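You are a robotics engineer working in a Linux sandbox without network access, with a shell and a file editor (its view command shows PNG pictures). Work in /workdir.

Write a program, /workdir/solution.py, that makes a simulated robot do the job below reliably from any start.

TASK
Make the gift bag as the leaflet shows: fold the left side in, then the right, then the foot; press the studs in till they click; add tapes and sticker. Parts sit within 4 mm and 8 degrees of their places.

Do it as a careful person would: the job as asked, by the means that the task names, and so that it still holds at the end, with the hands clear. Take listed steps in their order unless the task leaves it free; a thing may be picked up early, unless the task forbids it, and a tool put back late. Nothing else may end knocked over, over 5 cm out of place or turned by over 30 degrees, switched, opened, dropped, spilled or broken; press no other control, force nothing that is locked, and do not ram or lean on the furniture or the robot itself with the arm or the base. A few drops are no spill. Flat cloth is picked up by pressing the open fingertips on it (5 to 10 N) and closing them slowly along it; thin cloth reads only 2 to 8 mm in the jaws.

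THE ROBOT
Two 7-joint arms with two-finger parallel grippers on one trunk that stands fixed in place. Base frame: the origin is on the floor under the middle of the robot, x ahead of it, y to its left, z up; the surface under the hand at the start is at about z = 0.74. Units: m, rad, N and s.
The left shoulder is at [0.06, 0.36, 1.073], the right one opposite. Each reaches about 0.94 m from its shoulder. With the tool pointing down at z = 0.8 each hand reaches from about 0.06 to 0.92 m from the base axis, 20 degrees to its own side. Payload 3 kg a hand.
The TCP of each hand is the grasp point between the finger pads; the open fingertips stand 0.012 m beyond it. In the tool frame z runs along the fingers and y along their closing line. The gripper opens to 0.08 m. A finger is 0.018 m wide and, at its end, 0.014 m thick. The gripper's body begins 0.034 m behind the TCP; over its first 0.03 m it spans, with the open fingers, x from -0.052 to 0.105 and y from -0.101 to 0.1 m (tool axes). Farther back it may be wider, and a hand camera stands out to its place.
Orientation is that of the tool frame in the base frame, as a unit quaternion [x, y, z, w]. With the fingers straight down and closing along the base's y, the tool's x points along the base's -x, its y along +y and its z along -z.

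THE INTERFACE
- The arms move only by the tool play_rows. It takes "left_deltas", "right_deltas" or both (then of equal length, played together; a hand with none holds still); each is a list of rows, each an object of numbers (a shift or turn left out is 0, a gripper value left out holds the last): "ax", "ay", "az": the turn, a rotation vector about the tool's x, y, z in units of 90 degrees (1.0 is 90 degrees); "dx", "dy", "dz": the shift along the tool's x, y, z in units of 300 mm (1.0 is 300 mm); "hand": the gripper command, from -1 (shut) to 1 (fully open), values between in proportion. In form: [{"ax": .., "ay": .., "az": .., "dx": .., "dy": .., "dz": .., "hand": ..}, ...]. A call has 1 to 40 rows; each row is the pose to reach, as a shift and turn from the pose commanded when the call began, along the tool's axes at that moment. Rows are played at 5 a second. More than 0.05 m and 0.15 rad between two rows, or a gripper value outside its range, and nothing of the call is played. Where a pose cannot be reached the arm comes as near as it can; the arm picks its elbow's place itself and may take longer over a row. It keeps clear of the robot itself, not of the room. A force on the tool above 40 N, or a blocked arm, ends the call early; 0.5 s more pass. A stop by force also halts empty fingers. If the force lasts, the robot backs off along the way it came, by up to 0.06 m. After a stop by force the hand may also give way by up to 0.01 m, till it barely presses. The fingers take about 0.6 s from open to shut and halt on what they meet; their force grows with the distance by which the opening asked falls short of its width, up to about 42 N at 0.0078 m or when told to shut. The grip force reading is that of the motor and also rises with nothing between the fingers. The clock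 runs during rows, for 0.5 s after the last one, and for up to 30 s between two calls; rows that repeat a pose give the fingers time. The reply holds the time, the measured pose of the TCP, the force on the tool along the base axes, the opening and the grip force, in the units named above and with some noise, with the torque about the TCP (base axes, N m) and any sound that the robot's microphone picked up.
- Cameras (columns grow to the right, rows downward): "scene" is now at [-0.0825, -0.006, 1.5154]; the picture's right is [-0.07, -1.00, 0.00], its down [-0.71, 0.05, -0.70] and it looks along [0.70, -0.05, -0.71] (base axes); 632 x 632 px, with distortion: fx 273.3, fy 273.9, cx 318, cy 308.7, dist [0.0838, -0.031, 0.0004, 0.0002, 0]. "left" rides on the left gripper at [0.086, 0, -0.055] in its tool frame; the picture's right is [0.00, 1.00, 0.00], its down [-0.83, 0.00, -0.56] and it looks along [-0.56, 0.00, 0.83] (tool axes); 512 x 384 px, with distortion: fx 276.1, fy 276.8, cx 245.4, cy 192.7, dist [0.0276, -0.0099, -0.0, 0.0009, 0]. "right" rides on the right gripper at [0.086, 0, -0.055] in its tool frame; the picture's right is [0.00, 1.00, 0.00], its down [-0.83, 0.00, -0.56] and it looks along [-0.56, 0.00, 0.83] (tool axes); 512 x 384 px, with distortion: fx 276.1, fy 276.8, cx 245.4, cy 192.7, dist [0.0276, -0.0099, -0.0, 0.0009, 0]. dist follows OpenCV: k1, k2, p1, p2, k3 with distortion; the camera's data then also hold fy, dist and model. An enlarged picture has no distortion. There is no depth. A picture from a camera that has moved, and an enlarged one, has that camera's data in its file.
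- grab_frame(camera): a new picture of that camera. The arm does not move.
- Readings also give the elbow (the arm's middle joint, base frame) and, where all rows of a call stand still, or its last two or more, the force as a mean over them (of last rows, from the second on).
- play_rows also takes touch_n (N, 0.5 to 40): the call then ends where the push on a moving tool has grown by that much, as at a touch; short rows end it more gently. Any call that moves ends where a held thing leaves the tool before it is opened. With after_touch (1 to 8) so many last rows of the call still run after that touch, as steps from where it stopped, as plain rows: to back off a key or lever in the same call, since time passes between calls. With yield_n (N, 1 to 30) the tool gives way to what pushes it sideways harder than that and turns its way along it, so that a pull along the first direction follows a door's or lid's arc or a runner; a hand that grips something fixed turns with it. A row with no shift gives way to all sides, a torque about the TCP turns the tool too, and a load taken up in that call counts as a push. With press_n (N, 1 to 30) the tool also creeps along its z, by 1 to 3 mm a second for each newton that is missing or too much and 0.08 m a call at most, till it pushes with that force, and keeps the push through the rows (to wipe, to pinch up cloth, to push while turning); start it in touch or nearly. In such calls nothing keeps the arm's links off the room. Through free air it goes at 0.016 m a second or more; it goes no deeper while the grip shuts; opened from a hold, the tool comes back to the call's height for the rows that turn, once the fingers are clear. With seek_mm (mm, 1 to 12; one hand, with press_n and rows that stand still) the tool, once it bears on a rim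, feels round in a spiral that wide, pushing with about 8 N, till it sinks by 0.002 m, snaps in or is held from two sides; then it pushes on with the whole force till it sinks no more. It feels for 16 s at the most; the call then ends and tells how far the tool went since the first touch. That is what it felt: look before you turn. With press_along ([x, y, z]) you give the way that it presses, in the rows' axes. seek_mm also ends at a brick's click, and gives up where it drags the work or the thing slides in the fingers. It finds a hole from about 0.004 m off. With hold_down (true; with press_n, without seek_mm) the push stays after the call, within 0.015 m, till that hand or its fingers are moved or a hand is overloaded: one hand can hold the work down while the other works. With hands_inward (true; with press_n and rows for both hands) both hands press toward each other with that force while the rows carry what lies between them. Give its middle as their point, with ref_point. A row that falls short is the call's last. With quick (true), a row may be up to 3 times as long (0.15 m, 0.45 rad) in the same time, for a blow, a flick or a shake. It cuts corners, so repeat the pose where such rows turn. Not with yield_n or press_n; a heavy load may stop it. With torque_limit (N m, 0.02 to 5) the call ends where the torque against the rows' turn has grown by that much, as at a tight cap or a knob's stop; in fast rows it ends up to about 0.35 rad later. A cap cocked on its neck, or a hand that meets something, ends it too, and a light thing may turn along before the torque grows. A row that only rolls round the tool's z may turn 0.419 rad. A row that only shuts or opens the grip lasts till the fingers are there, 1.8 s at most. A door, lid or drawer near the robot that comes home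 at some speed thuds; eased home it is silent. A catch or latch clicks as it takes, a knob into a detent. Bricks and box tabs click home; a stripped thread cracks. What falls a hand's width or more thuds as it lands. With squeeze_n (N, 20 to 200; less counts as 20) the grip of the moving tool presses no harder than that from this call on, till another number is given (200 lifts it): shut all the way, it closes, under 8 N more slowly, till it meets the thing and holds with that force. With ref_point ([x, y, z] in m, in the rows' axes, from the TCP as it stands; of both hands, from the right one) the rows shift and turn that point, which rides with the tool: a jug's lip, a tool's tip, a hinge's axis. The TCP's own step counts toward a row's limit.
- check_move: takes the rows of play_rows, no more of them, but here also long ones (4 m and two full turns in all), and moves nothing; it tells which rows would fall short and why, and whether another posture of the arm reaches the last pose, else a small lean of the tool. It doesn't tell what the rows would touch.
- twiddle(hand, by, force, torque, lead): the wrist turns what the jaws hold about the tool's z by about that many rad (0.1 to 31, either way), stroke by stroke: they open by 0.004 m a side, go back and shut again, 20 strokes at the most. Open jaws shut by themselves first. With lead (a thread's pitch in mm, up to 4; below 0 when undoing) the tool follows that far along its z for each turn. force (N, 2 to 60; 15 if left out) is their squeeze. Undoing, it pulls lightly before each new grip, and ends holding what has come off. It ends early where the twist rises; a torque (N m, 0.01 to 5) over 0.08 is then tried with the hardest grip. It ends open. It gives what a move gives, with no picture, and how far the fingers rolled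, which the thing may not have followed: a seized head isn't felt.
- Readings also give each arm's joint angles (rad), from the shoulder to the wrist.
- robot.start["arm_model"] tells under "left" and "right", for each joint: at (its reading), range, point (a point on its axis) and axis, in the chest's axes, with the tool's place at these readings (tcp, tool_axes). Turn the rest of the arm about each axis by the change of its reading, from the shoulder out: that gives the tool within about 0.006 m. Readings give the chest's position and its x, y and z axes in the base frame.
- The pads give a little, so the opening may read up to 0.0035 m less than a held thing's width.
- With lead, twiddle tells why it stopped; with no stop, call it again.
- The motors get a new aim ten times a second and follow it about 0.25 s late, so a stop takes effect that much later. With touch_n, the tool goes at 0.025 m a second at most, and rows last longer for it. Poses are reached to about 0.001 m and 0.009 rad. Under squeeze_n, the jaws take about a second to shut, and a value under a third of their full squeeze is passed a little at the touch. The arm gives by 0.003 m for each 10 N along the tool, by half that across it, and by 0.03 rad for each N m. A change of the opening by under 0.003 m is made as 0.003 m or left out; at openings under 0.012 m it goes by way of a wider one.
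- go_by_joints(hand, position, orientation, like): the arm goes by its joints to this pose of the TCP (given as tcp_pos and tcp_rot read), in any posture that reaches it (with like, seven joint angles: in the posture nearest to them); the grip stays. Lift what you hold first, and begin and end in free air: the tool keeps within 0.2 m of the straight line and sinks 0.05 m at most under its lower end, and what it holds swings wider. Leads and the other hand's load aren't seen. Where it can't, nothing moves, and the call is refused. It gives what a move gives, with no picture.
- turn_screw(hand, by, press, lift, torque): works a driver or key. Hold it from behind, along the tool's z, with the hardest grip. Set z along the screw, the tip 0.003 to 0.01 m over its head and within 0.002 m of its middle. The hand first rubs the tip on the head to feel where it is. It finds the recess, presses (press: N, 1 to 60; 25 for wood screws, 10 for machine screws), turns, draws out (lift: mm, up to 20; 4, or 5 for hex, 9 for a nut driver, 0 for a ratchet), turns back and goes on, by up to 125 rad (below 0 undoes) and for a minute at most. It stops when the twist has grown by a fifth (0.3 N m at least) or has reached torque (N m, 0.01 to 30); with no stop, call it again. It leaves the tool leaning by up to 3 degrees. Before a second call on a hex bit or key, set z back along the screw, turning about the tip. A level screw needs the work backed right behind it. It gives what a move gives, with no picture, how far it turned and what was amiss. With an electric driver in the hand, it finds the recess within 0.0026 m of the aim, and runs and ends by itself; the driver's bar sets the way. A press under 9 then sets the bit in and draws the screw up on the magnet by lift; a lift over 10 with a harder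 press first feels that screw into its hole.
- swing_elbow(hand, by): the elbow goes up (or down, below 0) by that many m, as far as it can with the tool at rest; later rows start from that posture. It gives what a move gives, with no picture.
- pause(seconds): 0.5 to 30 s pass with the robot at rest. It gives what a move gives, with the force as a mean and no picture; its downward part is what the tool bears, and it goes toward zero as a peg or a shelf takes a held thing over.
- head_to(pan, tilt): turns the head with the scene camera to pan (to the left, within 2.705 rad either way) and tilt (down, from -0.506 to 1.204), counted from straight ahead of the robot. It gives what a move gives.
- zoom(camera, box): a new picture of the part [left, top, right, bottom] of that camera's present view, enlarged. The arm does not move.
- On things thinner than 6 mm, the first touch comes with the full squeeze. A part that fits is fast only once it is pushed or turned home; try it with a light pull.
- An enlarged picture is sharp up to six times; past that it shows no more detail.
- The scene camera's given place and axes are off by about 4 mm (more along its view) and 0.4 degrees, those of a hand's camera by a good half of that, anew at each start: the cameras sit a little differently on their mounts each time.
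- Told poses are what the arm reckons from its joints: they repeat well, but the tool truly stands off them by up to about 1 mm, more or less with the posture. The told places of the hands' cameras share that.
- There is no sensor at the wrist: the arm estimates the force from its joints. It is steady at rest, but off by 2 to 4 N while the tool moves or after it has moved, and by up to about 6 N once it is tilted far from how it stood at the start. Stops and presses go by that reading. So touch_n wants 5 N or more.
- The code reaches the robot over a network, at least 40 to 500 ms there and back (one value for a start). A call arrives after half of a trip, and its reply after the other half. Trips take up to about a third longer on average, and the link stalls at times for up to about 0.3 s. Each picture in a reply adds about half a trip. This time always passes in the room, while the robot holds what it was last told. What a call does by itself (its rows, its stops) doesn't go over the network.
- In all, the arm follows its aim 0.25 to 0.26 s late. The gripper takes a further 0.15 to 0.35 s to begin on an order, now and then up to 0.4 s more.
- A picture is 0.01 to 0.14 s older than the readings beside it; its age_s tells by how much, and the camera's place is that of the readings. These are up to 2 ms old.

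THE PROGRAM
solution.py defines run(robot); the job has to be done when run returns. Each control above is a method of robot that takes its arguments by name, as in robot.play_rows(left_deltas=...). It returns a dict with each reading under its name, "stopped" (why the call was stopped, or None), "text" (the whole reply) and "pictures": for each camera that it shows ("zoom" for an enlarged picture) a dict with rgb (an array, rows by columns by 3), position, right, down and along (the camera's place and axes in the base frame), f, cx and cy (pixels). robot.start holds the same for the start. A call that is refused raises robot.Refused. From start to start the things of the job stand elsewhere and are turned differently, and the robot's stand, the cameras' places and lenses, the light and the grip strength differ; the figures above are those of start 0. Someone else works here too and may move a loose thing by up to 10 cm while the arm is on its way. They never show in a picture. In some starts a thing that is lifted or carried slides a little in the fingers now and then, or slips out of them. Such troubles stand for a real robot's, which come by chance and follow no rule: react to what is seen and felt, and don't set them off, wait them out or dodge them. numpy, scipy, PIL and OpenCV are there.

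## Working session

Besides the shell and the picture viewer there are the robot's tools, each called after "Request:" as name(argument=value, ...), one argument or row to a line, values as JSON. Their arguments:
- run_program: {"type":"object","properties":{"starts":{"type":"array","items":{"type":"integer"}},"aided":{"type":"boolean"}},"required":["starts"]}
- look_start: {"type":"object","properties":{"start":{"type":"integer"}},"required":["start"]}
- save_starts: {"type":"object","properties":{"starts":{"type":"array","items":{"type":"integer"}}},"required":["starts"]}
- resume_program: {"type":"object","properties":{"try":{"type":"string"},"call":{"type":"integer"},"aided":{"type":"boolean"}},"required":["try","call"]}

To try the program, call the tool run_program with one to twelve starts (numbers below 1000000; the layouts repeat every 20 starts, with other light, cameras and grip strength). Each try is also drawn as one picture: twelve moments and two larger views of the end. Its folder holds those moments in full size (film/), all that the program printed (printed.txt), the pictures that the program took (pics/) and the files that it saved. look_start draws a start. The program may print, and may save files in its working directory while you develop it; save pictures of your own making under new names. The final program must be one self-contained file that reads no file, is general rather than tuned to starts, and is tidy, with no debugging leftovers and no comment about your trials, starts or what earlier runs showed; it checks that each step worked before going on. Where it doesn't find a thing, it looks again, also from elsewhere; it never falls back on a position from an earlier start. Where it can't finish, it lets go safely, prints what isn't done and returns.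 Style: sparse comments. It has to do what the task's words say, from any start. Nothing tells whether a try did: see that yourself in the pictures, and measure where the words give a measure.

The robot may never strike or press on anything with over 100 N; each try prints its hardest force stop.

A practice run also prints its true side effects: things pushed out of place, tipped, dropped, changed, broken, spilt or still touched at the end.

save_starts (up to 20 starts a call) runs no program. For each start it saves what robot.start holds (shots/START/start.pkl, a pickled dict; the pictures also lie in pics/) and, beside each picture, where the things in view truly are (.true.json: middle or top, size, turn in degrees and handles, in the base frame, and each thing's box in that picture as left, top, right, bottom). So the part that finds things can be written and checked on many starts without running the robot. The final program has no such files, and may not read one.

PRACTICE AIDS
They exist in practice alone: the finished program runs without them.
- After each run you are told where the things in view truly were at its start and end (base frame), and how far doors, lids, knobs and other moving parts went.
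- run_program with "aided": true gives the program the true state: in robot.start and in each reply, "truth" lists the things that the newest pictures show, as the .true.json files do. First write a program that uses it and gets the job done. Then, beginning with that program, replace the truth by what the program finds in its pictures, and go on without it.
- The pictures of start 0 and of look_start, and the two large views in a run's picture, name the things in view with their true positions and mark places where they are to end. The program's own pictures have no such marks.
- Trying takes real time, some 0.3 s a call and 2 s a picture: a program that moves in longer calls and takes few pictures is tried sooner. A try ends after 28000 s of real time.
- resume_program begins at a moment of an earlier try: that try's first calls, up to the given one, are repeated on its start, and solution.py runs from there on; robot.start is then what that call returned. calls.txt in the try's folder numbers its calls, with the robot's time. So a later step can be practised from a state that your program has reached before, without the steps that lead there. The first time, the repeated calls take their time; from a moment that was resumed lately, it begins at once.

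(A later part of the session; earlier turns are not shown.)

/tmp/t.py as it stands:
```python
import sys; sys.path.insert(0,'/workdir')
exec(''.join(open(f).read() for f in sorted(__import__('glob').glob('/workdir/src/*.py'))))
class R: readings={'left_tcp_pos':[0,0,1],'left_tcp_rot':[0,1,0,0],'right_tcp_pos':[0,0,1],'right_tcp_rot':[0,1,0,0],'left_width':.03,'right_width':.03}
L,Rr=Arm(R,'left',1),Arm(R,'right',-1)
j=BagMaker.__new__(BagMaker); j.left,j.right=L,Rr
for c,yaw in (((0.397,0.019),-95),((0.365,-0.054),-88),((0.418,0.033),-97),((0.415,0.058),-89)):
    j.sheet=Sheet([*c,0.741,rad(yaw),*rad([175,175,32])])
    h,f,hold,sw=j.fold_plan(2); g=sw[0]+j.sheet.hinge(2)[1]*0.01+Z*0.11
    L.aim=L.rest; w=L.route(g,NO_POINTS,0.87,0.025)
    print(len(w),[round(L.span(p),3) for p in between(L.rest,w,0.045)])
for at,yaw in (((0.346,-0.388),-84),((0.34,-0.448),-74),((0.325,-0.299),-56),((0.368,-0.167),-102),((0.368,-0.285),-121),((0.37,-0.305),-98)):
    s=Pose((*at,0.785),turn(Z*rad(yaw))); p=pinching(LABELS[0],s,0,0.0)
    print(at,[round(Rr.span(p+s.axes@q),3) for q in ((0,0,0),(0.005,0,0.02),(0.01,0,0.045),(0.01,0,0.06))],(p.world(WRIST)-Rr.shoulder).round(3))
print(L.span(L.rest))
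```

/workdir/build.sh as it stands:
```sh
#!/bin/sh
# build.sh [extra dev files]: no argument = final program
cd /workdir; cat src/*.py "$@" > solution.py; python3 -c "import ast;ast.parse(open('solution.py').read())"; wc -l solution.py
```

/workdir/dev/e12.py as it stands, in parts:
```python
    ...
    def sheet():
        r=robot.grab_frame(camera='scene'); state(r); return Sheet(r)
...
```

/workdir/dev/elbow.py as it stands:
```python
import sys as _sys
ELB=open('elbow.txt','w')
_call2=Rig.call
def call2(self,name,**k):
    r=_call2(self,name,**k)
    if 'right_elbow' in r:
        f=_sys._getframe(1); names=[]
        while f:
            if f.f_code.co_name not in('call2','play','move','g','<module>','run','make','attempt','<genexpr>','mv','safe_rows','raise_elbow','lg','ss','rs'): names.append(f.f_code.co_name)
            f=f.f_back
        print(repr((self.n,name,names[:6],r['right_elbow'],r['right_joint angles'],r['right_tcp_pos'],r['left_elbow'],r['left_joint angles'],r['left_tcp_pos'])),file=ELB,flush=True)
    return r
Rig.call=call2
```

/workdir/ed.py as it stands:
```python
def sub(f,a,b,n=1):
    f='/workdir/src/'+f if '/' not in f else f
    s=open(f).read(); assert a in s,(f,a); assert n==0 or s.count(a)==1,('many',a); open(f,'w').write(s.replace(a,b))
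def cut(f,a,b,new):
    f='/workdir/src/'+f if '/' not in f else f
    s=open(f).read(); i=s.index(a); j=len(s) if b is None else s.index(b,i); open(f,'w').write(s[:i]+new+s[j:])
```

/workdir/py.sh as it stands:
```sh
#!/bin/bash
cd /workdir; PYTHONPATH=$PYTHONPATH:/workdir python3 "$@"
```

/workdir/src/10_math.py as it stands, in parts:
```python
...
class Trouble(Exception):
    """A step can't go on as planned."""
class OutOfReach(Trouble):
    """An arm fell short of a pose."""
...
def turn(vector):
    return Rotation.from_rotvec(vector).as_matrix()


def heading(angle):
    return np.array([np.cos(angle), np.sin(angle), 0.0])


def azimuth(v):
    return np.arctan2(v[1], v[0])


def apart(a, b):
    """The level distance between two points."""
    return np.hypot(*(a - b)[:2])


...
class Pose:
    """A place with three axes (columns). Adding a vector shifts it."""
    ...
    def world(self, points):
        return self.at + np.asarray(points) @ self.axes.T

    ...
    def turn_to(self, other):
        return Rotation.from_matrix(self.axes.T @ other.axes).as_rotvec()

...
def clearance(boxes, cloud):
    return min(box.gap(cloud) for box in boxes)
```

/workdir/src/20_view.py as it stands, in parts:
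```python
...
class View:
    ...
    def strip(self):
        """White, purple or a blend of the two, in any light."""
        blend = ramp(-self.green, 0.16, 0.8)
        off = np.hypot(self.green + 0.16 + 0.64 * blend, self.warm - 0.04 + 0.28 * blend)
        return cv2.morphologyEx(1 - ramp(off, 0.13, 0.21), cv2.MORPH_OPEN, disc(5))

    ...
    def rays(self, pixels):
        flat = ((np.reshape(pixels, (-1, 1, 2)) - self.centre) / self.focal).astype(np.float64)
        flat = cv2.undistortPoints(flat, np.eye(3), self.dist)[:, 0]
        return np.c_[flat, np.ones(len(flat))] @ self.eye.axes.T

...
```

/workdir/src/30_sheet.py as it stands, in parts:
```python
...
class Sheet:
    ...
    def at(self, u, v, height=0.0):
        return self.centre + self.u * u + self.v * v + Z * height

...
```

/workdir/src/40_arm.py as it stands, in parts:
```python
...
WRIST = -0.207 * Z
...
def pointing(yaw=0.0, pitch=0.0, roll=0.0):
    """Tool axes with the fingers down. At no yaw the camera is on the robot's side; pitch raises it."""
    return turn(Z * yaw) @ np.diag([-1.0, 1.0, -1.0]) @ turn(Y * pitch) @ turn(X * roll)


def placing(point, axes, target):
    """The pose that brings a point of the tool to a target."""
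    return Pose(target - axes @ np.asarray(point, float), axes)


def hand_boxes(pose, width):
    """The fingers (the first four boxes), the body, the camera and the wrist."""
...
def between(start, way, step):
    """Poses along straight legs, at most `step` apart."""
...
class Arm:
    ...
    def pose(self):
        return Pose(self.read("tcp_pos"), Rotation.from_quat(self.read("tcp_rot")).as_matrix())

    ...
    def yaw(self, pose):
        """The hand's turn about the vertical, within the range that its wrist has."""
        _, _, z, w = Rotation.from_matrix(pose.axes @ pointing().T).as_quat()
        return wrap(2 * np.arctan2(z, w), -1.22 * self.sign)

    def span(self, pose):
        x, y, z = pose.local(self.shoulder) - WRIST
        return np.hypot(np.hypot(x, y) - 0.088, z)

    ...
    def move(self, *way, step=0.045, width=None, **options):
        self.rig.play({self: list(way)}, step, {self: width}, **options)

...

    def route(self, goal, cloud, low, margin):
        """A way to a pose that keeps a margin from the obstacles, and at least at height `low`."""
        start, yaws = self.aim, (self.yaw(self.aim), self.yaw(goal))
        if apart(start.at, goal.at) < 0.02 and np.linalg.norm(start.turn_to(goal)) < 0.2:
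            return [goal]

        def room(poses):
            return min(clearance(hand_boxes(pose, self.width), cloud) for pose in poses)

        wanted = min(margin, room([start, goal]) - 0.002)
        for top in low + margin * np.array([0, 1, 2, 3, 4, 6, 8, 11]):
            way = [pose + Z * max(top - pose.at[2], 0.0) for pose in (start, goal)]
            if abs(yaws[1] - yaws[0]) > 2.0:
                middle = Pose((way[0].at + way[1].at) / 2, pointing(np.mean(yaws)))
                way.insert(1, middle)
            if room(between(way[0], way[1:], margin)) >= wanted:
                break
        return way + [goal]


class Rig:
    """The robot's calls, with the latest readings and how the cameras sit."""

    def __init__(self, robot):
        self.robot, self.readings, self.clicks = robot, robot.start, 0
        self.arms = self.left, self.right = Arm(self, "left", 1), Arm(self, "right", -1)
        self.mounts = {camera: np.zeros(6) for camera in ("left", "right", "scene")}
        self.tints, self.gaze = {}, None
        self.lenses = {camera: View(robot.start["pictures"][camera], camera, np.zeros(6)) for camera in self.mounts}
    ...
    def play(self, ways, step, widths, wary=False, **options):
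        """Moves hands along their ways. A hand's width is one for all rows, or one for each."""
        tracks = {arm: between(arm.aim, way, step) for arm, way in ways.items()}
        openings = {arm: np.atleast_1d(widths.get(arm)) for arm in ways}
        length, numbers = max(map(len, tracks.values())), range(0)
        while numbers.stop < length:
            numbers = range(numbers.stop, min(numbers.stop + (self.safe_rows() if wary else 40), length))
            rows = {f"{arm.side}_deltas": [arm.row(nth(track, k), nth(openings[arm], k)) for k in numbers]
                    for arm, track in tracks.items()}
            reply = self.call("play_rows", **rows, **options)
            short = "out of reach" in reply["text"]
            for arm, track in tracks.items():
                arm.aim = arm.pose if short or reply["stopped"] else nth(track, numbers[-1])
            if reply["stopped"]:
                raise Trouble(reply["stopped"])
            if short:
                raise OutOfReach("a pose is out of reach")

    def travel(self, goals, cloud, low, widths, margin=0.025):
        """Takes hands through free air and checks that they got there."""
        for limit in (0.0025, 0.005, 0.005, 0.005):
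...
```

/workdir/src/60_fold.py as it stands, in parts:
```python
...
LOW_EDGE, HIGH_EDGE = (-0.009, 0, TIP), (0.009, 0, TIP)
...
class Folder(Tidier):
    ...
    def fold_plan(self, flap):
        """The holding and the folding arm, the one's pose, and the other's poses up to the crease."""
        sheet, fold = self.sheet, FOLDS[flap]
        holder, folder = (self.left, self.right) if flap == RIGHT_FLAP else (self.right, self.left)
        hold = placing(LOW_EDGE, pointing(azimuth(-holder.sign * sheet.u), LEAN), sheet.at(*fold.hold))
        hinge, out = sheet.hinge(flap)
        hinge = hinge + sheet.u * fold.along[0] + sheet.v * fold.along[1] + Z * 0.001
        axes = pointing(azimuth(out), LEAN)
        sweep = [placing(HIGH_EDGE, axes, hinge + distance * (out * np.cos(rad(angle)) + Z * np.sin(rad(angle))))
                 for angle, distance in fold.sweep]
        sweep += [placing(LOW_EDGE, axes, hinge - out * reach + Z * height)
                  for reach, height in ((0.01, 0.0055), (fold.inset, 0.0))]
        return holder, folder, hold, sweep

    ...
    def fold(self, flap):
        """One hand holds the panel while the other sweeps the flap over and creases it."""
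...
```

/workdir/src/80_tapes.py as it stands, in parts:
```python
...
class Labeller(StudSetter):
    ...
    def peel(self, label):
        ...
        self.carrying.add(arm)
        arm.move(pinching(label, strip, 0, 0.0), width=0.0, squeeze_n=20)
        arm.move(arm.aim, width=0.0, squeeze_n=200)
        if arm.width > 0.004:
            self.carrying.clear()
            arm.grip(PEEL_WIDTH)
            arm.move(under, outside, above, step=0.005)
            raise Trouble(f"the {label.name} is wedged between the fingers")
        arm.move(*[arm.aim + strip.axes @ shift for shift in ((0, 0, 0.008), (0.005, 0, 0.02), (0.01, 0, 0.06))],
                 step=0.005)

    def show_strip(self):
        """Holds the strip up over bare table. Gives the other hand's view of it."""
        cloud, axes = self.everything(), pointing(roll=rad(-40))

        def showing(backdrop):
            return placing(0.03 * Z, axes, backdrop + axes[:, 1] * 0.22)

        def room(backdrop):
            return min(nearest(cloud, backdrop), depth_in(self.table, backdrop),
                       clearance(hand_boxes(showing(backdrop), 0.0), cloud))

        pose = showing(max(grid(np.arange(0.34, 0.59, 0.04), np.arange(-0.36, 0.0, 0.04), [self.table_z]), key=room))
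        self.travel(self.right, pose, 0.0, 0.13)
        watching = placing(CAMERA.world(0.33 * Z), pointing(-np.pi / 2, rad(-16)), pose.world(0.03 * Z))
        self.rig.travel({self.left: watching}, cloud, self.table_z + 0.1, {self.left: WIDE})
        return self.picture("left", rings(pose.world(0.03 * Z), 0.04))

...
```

```bash
cd /workdir && cat > /tmp/e.py <<'E'
from ed import *
cut('40_arm.py',"    def route(self, goal, cloud, low, margin):","class Rig:",'''    def outward(self, pose):
        return heading(azimuth(pose.world(WRIST) - self.shoulder))

    def skirting(self, start, goal):
        """The way between two poses. It bends outward where the wrist would pass too near the shoulder."""
        yaws = self.yaw(start), self.yaw(goal)
        axes = pointing(np.mean(yaws)) if abs(yaws[1] - yaws[0]) > 2.0 else start.axes @ turn(start.turn_to(goal) / 2)
        middle = Pose((start.at + goal.at) / 2, axes)
        bends = {bulge: [middle + self.outward(middle) * bulge, goal] for bulge in 0.03 * np.arange(5)}
        spans = {bulge: min(map(self.span, [start] + between(start, bend, 0.04))) for bulge, bend in bends.items()}
        return [start] + bends[max(bends, key=lambda bulge: min(spans[bulge], 0.22) - 0.05 * bulge)]

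    def route(self, goal, cloud, low, margin):
        """A way to a pose that keeps a margin from the obstacles, and at least at height `low`."""
        start = self.aim
        if apart(start.at, goal.at) < 0.02 and np.linalg.norm(start.turn_to(goal)) < 0.2:
            return [goal]

        def room(poses):
            return min(clearance(hand_boxes(pose, self.width), cloud) for pose in poses)

        wanted = min(margin, room([start, goal]) - 0.002)
        for top in low + margin * np.array([0, 1, 2, 3, 4, 6, 8, 11]):
            way = self.skirting(*[pose + Z * max(top - pose.at[2], 0.0) for pose in (start, goal)])
            if room(between(way[0], way[1:], margin)) >= wanted:
                break
        return way + [goal]


''')
sub('40_arm.py','''short = "out of reach" in reply["text"]''','''short = "out of reach" in reply["text"] or "robot's body" in (reply["stopped"] or "")''')
sub('40_arm.py','''            if reply["stopped"]:
                raise Trouble(reply["stopped"])
            if short:
                raise OutOfReach("a pose is out of reach")
''','''            if short:
                raise OutOfReach("a pose is out of reach")
            if reply["stopped"]:
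                raise Trouble(reply["stopped"])
''')
cut('80_tapes.py',"        arm.move(*[arm.aim + strip.axes @ shift","    def show_strip",'''        way = [arm.aim + strip.axes @ shift for shift in ((0, 0, 0.008), (0.005, 0, 0.02), (0.01, 0, 0.045))]
        arm.move(*way, way[-1] + (Z * 0.015 + arm.outward(arm.aim) * 0.025 * (arm.span(arm.aim) < 0.26)), step=0.005)

''')
E
./py.sh /tmp/e.py; python3 /tmp/t.py | sed 's/np.float64//g; s/[()]//g' | head -4; sed -n '/    def safe_rows/,/    def turn_head/p' src/40_arm.py
```

```text
4 [0.374, 0.364, 0.354, 0.346, 0.339, 0.333, 0.328, 0.325, 0.322, 0.321, 0.322, 0.323, 0.327, 0.308, 0.29, 0.273, 0.257, 0.244, 0.232, 0.222, 0.215, 0.21, 0.207, 0.207, 0.209, 0.213, 0.213]
4 [0.374, 0.357, 0.34, 0.325, 0.311, 0.298, 0.286, 0.275, 0.267, 0.259, 0.254, 0.25, 0.249, 0.243, 0.239, 0.238, 0.239, 0.243, 0.25, 0.258, 0.268, 0.279, 0.291, 0.304, 0.318, 0.318]
4 [0.374, 0.365, 0.356, 0.349, 0.343, 0.338, 0.334, 0.331, 0.329, 0.328, 0.329, 0.33, 0.333, 0.313, 0.294, 0.276, 0.259, 0.243, 0.229, 0.217, 0.208, 0.2, 0.196, 0.193, 0.193, 0.195, 0.195]
4 [0.374, 0.364, 0.356, 0.348, 0.342, 0.336, 0.332, 0.329, 0.327, 0.326, 0.326, 0.328, 0.33, 0.31, 0.29, 0.272, 0.255, 0.24, 0.228, 0.218, 0.21, 0.206, 0.204, 0.204, 0.207, 0.207]
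    def safe_rows(self):
        """How many rows the right arm may travel before its elbow could have drifted out into the shelves."""
        if self.right.read("elbow")[1] < ELBOW_LIMIT + 0.07:
            self.right.raise_elbow()
        return max(int((self.right.read("elbow")[1] - ELBOW_LIMIT) / 0.035), 2)

    def play(self, ways, step, widths, wary=False, **options):
        """Moves hands along their ways. A hand's width is one for all rows, or one for each."""
        tracks = {arm: between(arm.aim, way, step) for arm, way in ways.items()}
        openings = {arm: np.atleast_1d(widths.get(arm)) for arm in ways}
        length, numbers = max(map(len, tracks.values())), range(0)
        while numbers.stop < length:
            numbers = range(numbers.stop, min(numbers.stop + (self.safe_rows() if wary else 40), length))
            rows = {f"{arm.side}_deltas": [arm.row(nth(track, k), nth(openings[arm], k)) for k in numbers]
                    for arm, track in tracks.items()}
            reply = self.call("play_rows", **rows, **options)
            short = "out of reach" in reply["text"] or "robot's body" in (reply["stopped"] or "")
            for arm, track in tracks.items():
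                arm.aim = arm.pose if short or reply["stopped"] else nth(track, numbers[-1])
            if short:
                raise OutOfReach("a pose is out of reach")
            if reply["stopped"]:
                raise Trouble(reply["stopped"])

    def travel(self, goals, cloud, low, widths, margin=0.025):
        """Takes hands through free air and checks that they got there."""
        for limit in (0.0025, 0.005, 0.005, 0.005):
            ways = {arm: arm.route(goal, cloud, low, margin) for arm, goal in goals.items()}
            with suppress(OutOfReach):
                self.play(ways, 1.8 * margin, widths, wary=self.right in ways)
            goals = {arm: goal for arm, goal in goals.items() if arm.pose.distance(goal) > limit}
            if not goals:
                return
            for arm in goals:
                arm.aim = arm.pose
        raise OutOfReach("a hand doesn't get to its place")

    def turn_head(self, gaze):
```

```bash
cd /workdir && for d in 132_start192 126_start164; do echo == $d; grep -B5 -A5 "left the tool" runs/$d/log.txt | sed -E 's/ +/ /g; s/ang .* studs/studs/' | cut -c1-150; done; grep -B3 -A9 "the stud has gone\|recover" runs/132_start143/log.txt | sed -E 's/ +/ /g; s/ang .* studs/studs/' | cut -c1-150 | head -24
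```

```text
== 132_start192
 272 353 >attempt setting stud 2
 272 353 free_shift [0. 0. 0.] cost 0.000 room 0.053
 276 359 examine at [579.6 320.2 748.8] tilt 0 az 0 err [-0.4 0.2 -0.2] true tilt 0
 276 359 grasp_plan yaw 0 pitch 0 at [0. 0. 4.5] room 0.0251
 282 367 pick left w 0.0126
 ! 283 [] stopped in row 11 (left hand): the held thing left the tool; the commanded pose is now the measured one
 283 370 >recover 
 287 374 survey S(0.529 0.003 -89) err [ 2.8 0.6 -0.2] 0.2 studs [[533, 178]] fix 3
 287 374 free_shift [0. 0. 0.] cost 0.000 room 0.051
 291 382 examine at [533.8 178.6 746.9] tilt 92 az 109 err [ 0.5 -0.3 -0. ] true tilt 92
 291 382 grasp_plan yaw -71 pitch -15 at [-4. 0. 9.1] room 0.0100
== 126_start164
 22 38 survey S(0.563 0.042 -88) err [ 0.6 -0.6 0.2] 0.2 studs [[484, 313], [661, 232], [643, 350]] fix 3
 22 38 >fold 0
 26 48 examine at [660.4 234.2 749.2] tilt 0 az 0 err [-0.6 0.2 0.2] true tilt 0
 26 48 grasp_plan yaw -75 pitch 0 at [-4. 0. 4.5] room 0.0057
 32 57 pick left w 0.0125
 ! 33 [] stopped in row 10 (left hand): the held thing left the tool; the commanded pose is now the measured one
 33 60 >recover 
 37 65 survey S(0.563 0.042 -88) err [ 0.6 -0.6 0.2] 0.2 studs [[694, 327], [484, 313], [643, 350]] fix 3
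 39 65 survey S(0.563 0.042 -88) err [ 0.6 -0.6 0.2] 0.2 studs [[694, 327], [484, 313], [643, 350]] fix 3
 39 65 >fold 0
 39 65 free_shift [ 0. -60. 0.] cost 0.060 room 0.011
--
 444 657 >attempt setting stud 1
 444 657 free_shift [0. 0. 0.] cost 0.000 room 0.050
 448 664 examine at [482.8 314.9 749.2] tilt 0 az 0 err [-1.2 -0.1 0.2] true tilt 0
 448 664 grasp_plan yaw 0 pitch 0 at [0. 0. 8.] room 0.0082
 454 673 pick left w 0.0124
 ! 455 [] stopped in row 8 (left hand): the held thing left the tool; the commanded pose is now the measured one
 455 675 >recover 
 460 682 survey S(0.569 0.050 -86) err [ 1.9 -0.5 0.4] 0.1 studs [[694, 327], [642, 350]] fix 3
 460 682 free_shift [0. 0. 0.] cost 0.000 room 0.048
 464 690 examine at [642.5 351.7 749.2] tilt 0 az 0 err [-0.5 -0.3 0.2] true tilt 0
 464 690 grasp_plan yaw 0 pitch 0 at [0. 0. 8.] room 0.0138
 93 148 refit S(0.407 0.090 -90) err [-0. 0.8 0. ] 0.4 ang [19. 20. 32.] true ['18.7', '19.7', '32.0']
 100 156 press right want 15 load 14.7 depth 5.9 sunk -0.1
 107 168 survey S(0.448 0.061 -90) err [0.3 0.2 0. ] -0.4 studs [[360, 357], [316, 261], [420, 359]] fix 3
 107 168 >recover 
 108 168 survey S(0.448 0.061 -90) err [ 0.3 0.3 -0. ] -0.4 studs [[360, 357], [316, 261], [420, 359]] fix 3
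 109 168 survey S(0.448 0.061 -90) err [ 0.3 0.3 -0. ] -0.4 studs [[360, 357], [316, 261], [420, 359]] fix 3
 109 168 >fold 0
 109 168 free_shift [ 0. -10. 0.] cost 0.140 room 0.004
 109 168 free_shift [ 0. -10. 0.] cost 0.140 room 0.004
 109 168 >drag [ 0. -10. 0.]
 116 181 refit S(0.448 0.062 -90) err [ 0.4 0.7 -0. ] -0.2 ang [18. 20. 32.] true ['18.4', '19.8', '32.0']
 123 189 press right want 15 load 13.2 depth 6.4 sunk -0.1
 130 198 survey S(0.449 0.054 -90) err [ 0.8 -0.3 -0. ] -0.3 studs [[361, 357], [316, 262], [420, 359]] fix 3
--
 534 805 >attempt leaving the bag on the table
 534 805 free_shift [0. 0. 0.] cost 0.000 room 0.049
 534 805 >attempt getting clear
 534 805 >recover 
```

```bash
cd /workdir && sed -n '/attempt folding the right/,/attempt folding the foot/p' runs/126_start164/log.txt | grep -v "free_shift\|press" | sed -E 's/ +/ /g; s/studs.*//' | cut -c1-130 | head -24; grep -n "def read_angle" -A22 src/30_sheet.py; grep -n "def fit_sheet" -A32 src/30_sheet.py
```

```text
 71 113 >attempt folding the right side
 73 113 survey S(0.564 0.043 -88) err [-0.1 -0.1 0.2] 0.3 ang [171. 19. 32.] true ['', '', ''] 
 73 113 >fold 1
 76 122 refit S(0.563 0.046 -88) err [-0.9 2.7 0.2] 0.4 ang [176. 12. 29.] true ['173.8', '19.7', '32.0']
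 105 160 survey S(0.566 0.044 -87) err [2.3 0.3 0.2] 0.5 ang [178. 108. 29.] true ['', '', ''] 
 105 160 >fold 1
 108 167 refit S(0.563 0.047 -87) err [-0.8 2.8 0.2] 0.7 ang [176. 105. 24.] true ['173.9', '110.4', '32.0']
 138 206 survey S(0.567 0.045 -87) err [ 2.1 -0. 0.2] -0.4 ang [178. 109. 29.] true ['', '', ''] 
 138 206 >fold 1
 141 213 refit S(0.563 0.048 -87) err [-1.6 2.5 0.2] -0.1 ang [175. 108. 23.] true ['173.9', '111.2', '32.0']
 170 251 survey S(0.567 0.047 -87) err [ 2.5 -0.3 0.2] -0.1 ang [178. 109. 29.] true ['', '', ''] 
 170 251 >recover 
 172 251 survey S(0.567 0.047 -87) err [ 2.3 -0.3 0.3] -0.1 ang [178. 110. 29.] true ['', '', ''] 
 174 251 survey S(0.567 0.047 -87) err [ 2.2 -0.3 0.3] -0.1 ang [178. 110. 30.] true ['', '', ''] 
 174 251 >fold 1
 177 263 refit S(0.564 0.050 -87) err [-1. 2.7 0.2] 0.2 ang [175. 110. 22.] true ['173.9', '111.2', '32.0']
 207 303 survey S(0.568 0.049 -87) err [2.7 0.6 0.3] 0.2 ang [178. 109. 29.] true ['', '', ''] 
 207 303 >fold 1
 210 311 refit S(0.564 0.051 -87) err [-0.8 3.2 0.2] 0.4 ang [175. 107. 23.] true ['173.9', '111.2', '32.0']
 240 350 survey S(0.568 0.049 -87) err [2.1 0.1 0.3] 0.4 ang [178. 109. 29.] true ['', '', ''] 
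 240 350 >fold 1
 243 356 refit S(0.564 0.052 -86) err [-1.6 2.7 0.2] 0.5 ang [175. 108. 22.] true ['173.9', '111.3', '32.0']
 270 395 survey S(0.568 0.050 -87) err [2.2 0.7 0.3] 0.4 ang [178. 110. 29.] true ['', '', ''] 
 270 395 >recover 
127:def read_angle(view, sheet, flap):
128-    """The sheet with that flap at the angle which a view agrees with best."""
129-    trials = [sheet.bent(flap, angle) for angle in rad(np.r_[10:130:10, 130:181:4])]
130-    return max(trials, key=lambda trial: trial.agreement(view))
131-
132-
133-def foot_angle(views, sheet):
134-    """The angle at which two views show the same print on the foot's outer face, or None."""
135-    spots = grid(np.linspace(0.012, FOOT - 0.003, 14), np.linspace(-0.07, 0.07, 80))
136-
137-    def likeness(angle):
138-        points = sheet.bent(FOOT_FLAP, angle).points(FOOT_FLAP, spots)
139-        prints = [view.sample(np.dstack([view.green, view.warm]), view.project(points)[None])[0] for view in views]
140-        return unit((prints[0] - prints[0].mean(0)).ravel()) @ unit((prints[1] - prints[1].mean(0)).ravel())
141-
142-    angle = max(rad(np.arange(80, 181, 2)), key=likeness)
143-    return angle if likeness(angle) > 0.6 else None
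144-
145-
146-def find_sheet(view, guesses, span, swing):
147-    """Looks for the sheet round some guesses. Gives it with the share of its outline that was seen."""
148-    found = []
149-    for guess in guesses:
108:def fit_sheet(views, sheet, reaches=(0.012, 0.005, 0.0025)):
109-    """Fits the sheet's silhouette to the views. Gives the sheet and the share of its outline that was seen."""
110-    prior, scaled = sheet.state, np.zeros(7)
111-    slack = np.r_[0.01, 0.01, 0.0001, 0.1, 0.06, 0.06, 0.08]
112-
113-    def misses(scaled):
114-        trial = Sheet(prior + scaled * slack)
115-        return np.concatenate([outline_misses(view, trial, mark) for view, mark in zip(views, marks)])
116-
117-    for reach in reaches:
118-        marks = [Sheet(prior + scaled * slack).outline(view, reach) for view in views]
119-        if sum(len(mark[0]) for mark in marks) < 15:
120-            return sheet, 0.0
121-        scaled = solve(lambda x: misses(x) / 0.0015, scaled, reach / 0.006)
122-    state = prior + scaled * slack
123-    state[4:] = np.clip(state[4:], 0.0, np.pi)
124-    return Sheet(state), np.sum(np.abs(misses(scaled)) < 0.0013) / sum(mark[4] for mark in marks)
125-
126-
127-def read_angle(view, sheet, flap):
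128-    """The sheet with that flap at the angle which a view agrees with best."""
129-    trials = [sheet.bent(flap, angle) for angle in rad(np.r_[10:130:10, 130:181:4])]
130-    return max(trials, key=lambda trial: trial.agreement(view))
131-
132-
133-def foot_angle(views, sheet):
134-    """The angle at which two views show the same print on the foot's outer face, or None."""
135-    spots = grid(np.linspace(0.012, FOOT - 0.003, 14), np.linspace(-0.07, 0.07, 80))
136-
137-    def likeness(angle):
138-        points = sheet.bent(FOOT_FLAP, angle).points(FOOT_FLAP, spots)
139-        prints = [view.sample(np.dstack([view.green, view.warm]), view.project(points)[None])[0] for view in views]
140-        return unit((prints[0] - prints[0].mean(0)).ravel()) @ unit((prints[1] - prints[1].mean(0)).ravel())
```

```bash
cd /workdir && cat > /tmp/e.py <<'E'
from ed import *
sub('60_fold.py',"""        sweep += [placing(LOW_EDGE, axes, hinge - out * reach + Z * height)
                  for reach, height in ((0.01, 0.0055), (fold.inset, 0.0))]""","""        # A flap that stood up again was pressed too far inside; one that stayed a little open, right on the fold line.
        inset = fold.inset + (0.0, -0.002, 0.0015)[np.digitize(sheet.angles[flap], (1.0, 2.2))]
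        sweep += [placing(LOW_EDGE, axes, hinge - out * reach + Z * height)
                  for reach, height in ((0.01, 0.0055), (inset, 0.0))]""")
E
./py.sh /tmp/e.py; sed -n '1,/>recover/p' runs/132_start143/log.txt | grep -v "press" | sed -E 's/ +/ /g; s/ang .* studs/studs/' | cut -c1-130; ls runs/132_start143/pics/*zoom.png | head -30 | xargs -n1 basename | tr '\n' ' '
```

```text
 0 0 >attempt finding the sheet
 7 8 survey S(0.492 0.009 -110) err [ 1.7 -6. -0. ] 0.2 studs [[363, 351], [329, 159], [318, 256]] fix 3
 27 37 calibrate S(0.490 0.016 -110) err [0.2 0.6 0.1] 0.5 ang [20. 20. 32.] true ['19.7', '19.7', '32.0'] mounts {'left': [-1.99,
 27 37 >attempt folding the left side
 35 47 survey S(0.490 0.015 -110) err [-0. 0.4 0.1] 0.5 studs [[360, 357], [327, 164], [316, 262]] fix 3
 35 47 free_shift [-60. 40. 0.] cost 0.072 room -0.016
 35 47 free_shift [-120. 70. 0.] cost 0.143 room -0.008
 35 47 free_shift [-30. -10. 0.] cost 0.272 room -0.016
 35 47 free_shift [-60. 40. 0.] cost 0.072 room -0.016
 35 47 free_shift [-60. 40. 0.] cost 0.072 room -0.016
 35 47 free_shift [-30. -10. 0.] cost 0.272 room -0.016
 35 47 free_shift [-60. 40. 0.] cost 0.113 room -0.016
 39 60 examine at [327.3 165. 749.1] tilt 0 az 0 err [0.3 0. 0.1] true tilt 0
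 39 60 grasp_plan yaw 0 pitch 0 at [0. 0. 4.5] room 0.0249
 45 68 pick left w 0.0126
 46 73 carry [ 0.9 -0.2 0.7]
 ! 48 [] stopped in row 10 (left hand): the force on the tool changed by as much as was asked; the commanded pose now lies on the 
 50 79 set_aside [420. 360. 749.1] pitch -0
 52 81 survey S(0.490 0.015 -110) err [-0. 0.3 0. ] 0.5 studs [[360, 357], [316, 261], [420, 359]] fix 3
 52 81 free_shift [-60. 40. 0.] cost 0.113 room -0.016
 52 81 free_shift [-60. 40. 0.] cost 0.072 room -0.016
 52 81 >drag [-60. 40. 0.]
 57 90 refit S(0.490 0.016 -110) err [-0. 0.9 0. ] 0.4 ang [20. 20. 32.] true ['19.7', '19.7', '32.0']
 69 109 survey S(0.433 0.057 -109) err [0.6 0.2 0. ] 0.4 studs [[360, 357], [316, 261], [420, 359]] fix 3
 69 109 free_shift [ 0. -10. 0.] cost 0.055 room 0.017
 76 123 survey S(0.407 0.089 -90) err [-0.1 -0.1 0. ] 0.2 studs [[360, 357], [420, 359], [317, 267]] fix 3
 76 123 >fold 0
 88 140 free_shift [ 40. -30. 0.] cost 0.050 room 0.001
 88 140 >drag [ 40. -30. 0.]
 93 148 refit S(0.407 0.090 -90) err [-0. 0.8 0. ] 0.4 ang [19. 20. 32.] true ['18.7', '19.7', '32.0']
 107 168 survey S(0.448 0.061 -90) err [0.3 0.2 0. ] -0.4 studs [[360, 357], [316, 261], [420, 359]] fix 3
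 107 168 >recover 
008_zoom.png 009_zoom.png 042_zoom.png 045_zoom.png 047_zoom.png 064_zoom.png 085_zoom.png 093_zoom.png 094_zoom.png 101_zoom.png 105_zoom.png 108_zoom.png 130_zoom.png 131_zoom.png 133_zoom.png 156_zoom.png 180_zoom.png 217_zoom.png 218_zoom.png 232_zoom.png 270_zoom.png 271_zoom.png 285_zoom.png 332_zoom.png 347_zoom.png 350_zoom.png 375_zoom.png 377_zoom.png 402_zoom.png 404_zoom.png 
```

```bash
cd /workdir; ./build.sh dev/hooks.py dev/stat.py dev/elbow.py; rm -rf /tmp/src_133; cp -r src /tmp/src_133
```

```text
1959 solution.py
```

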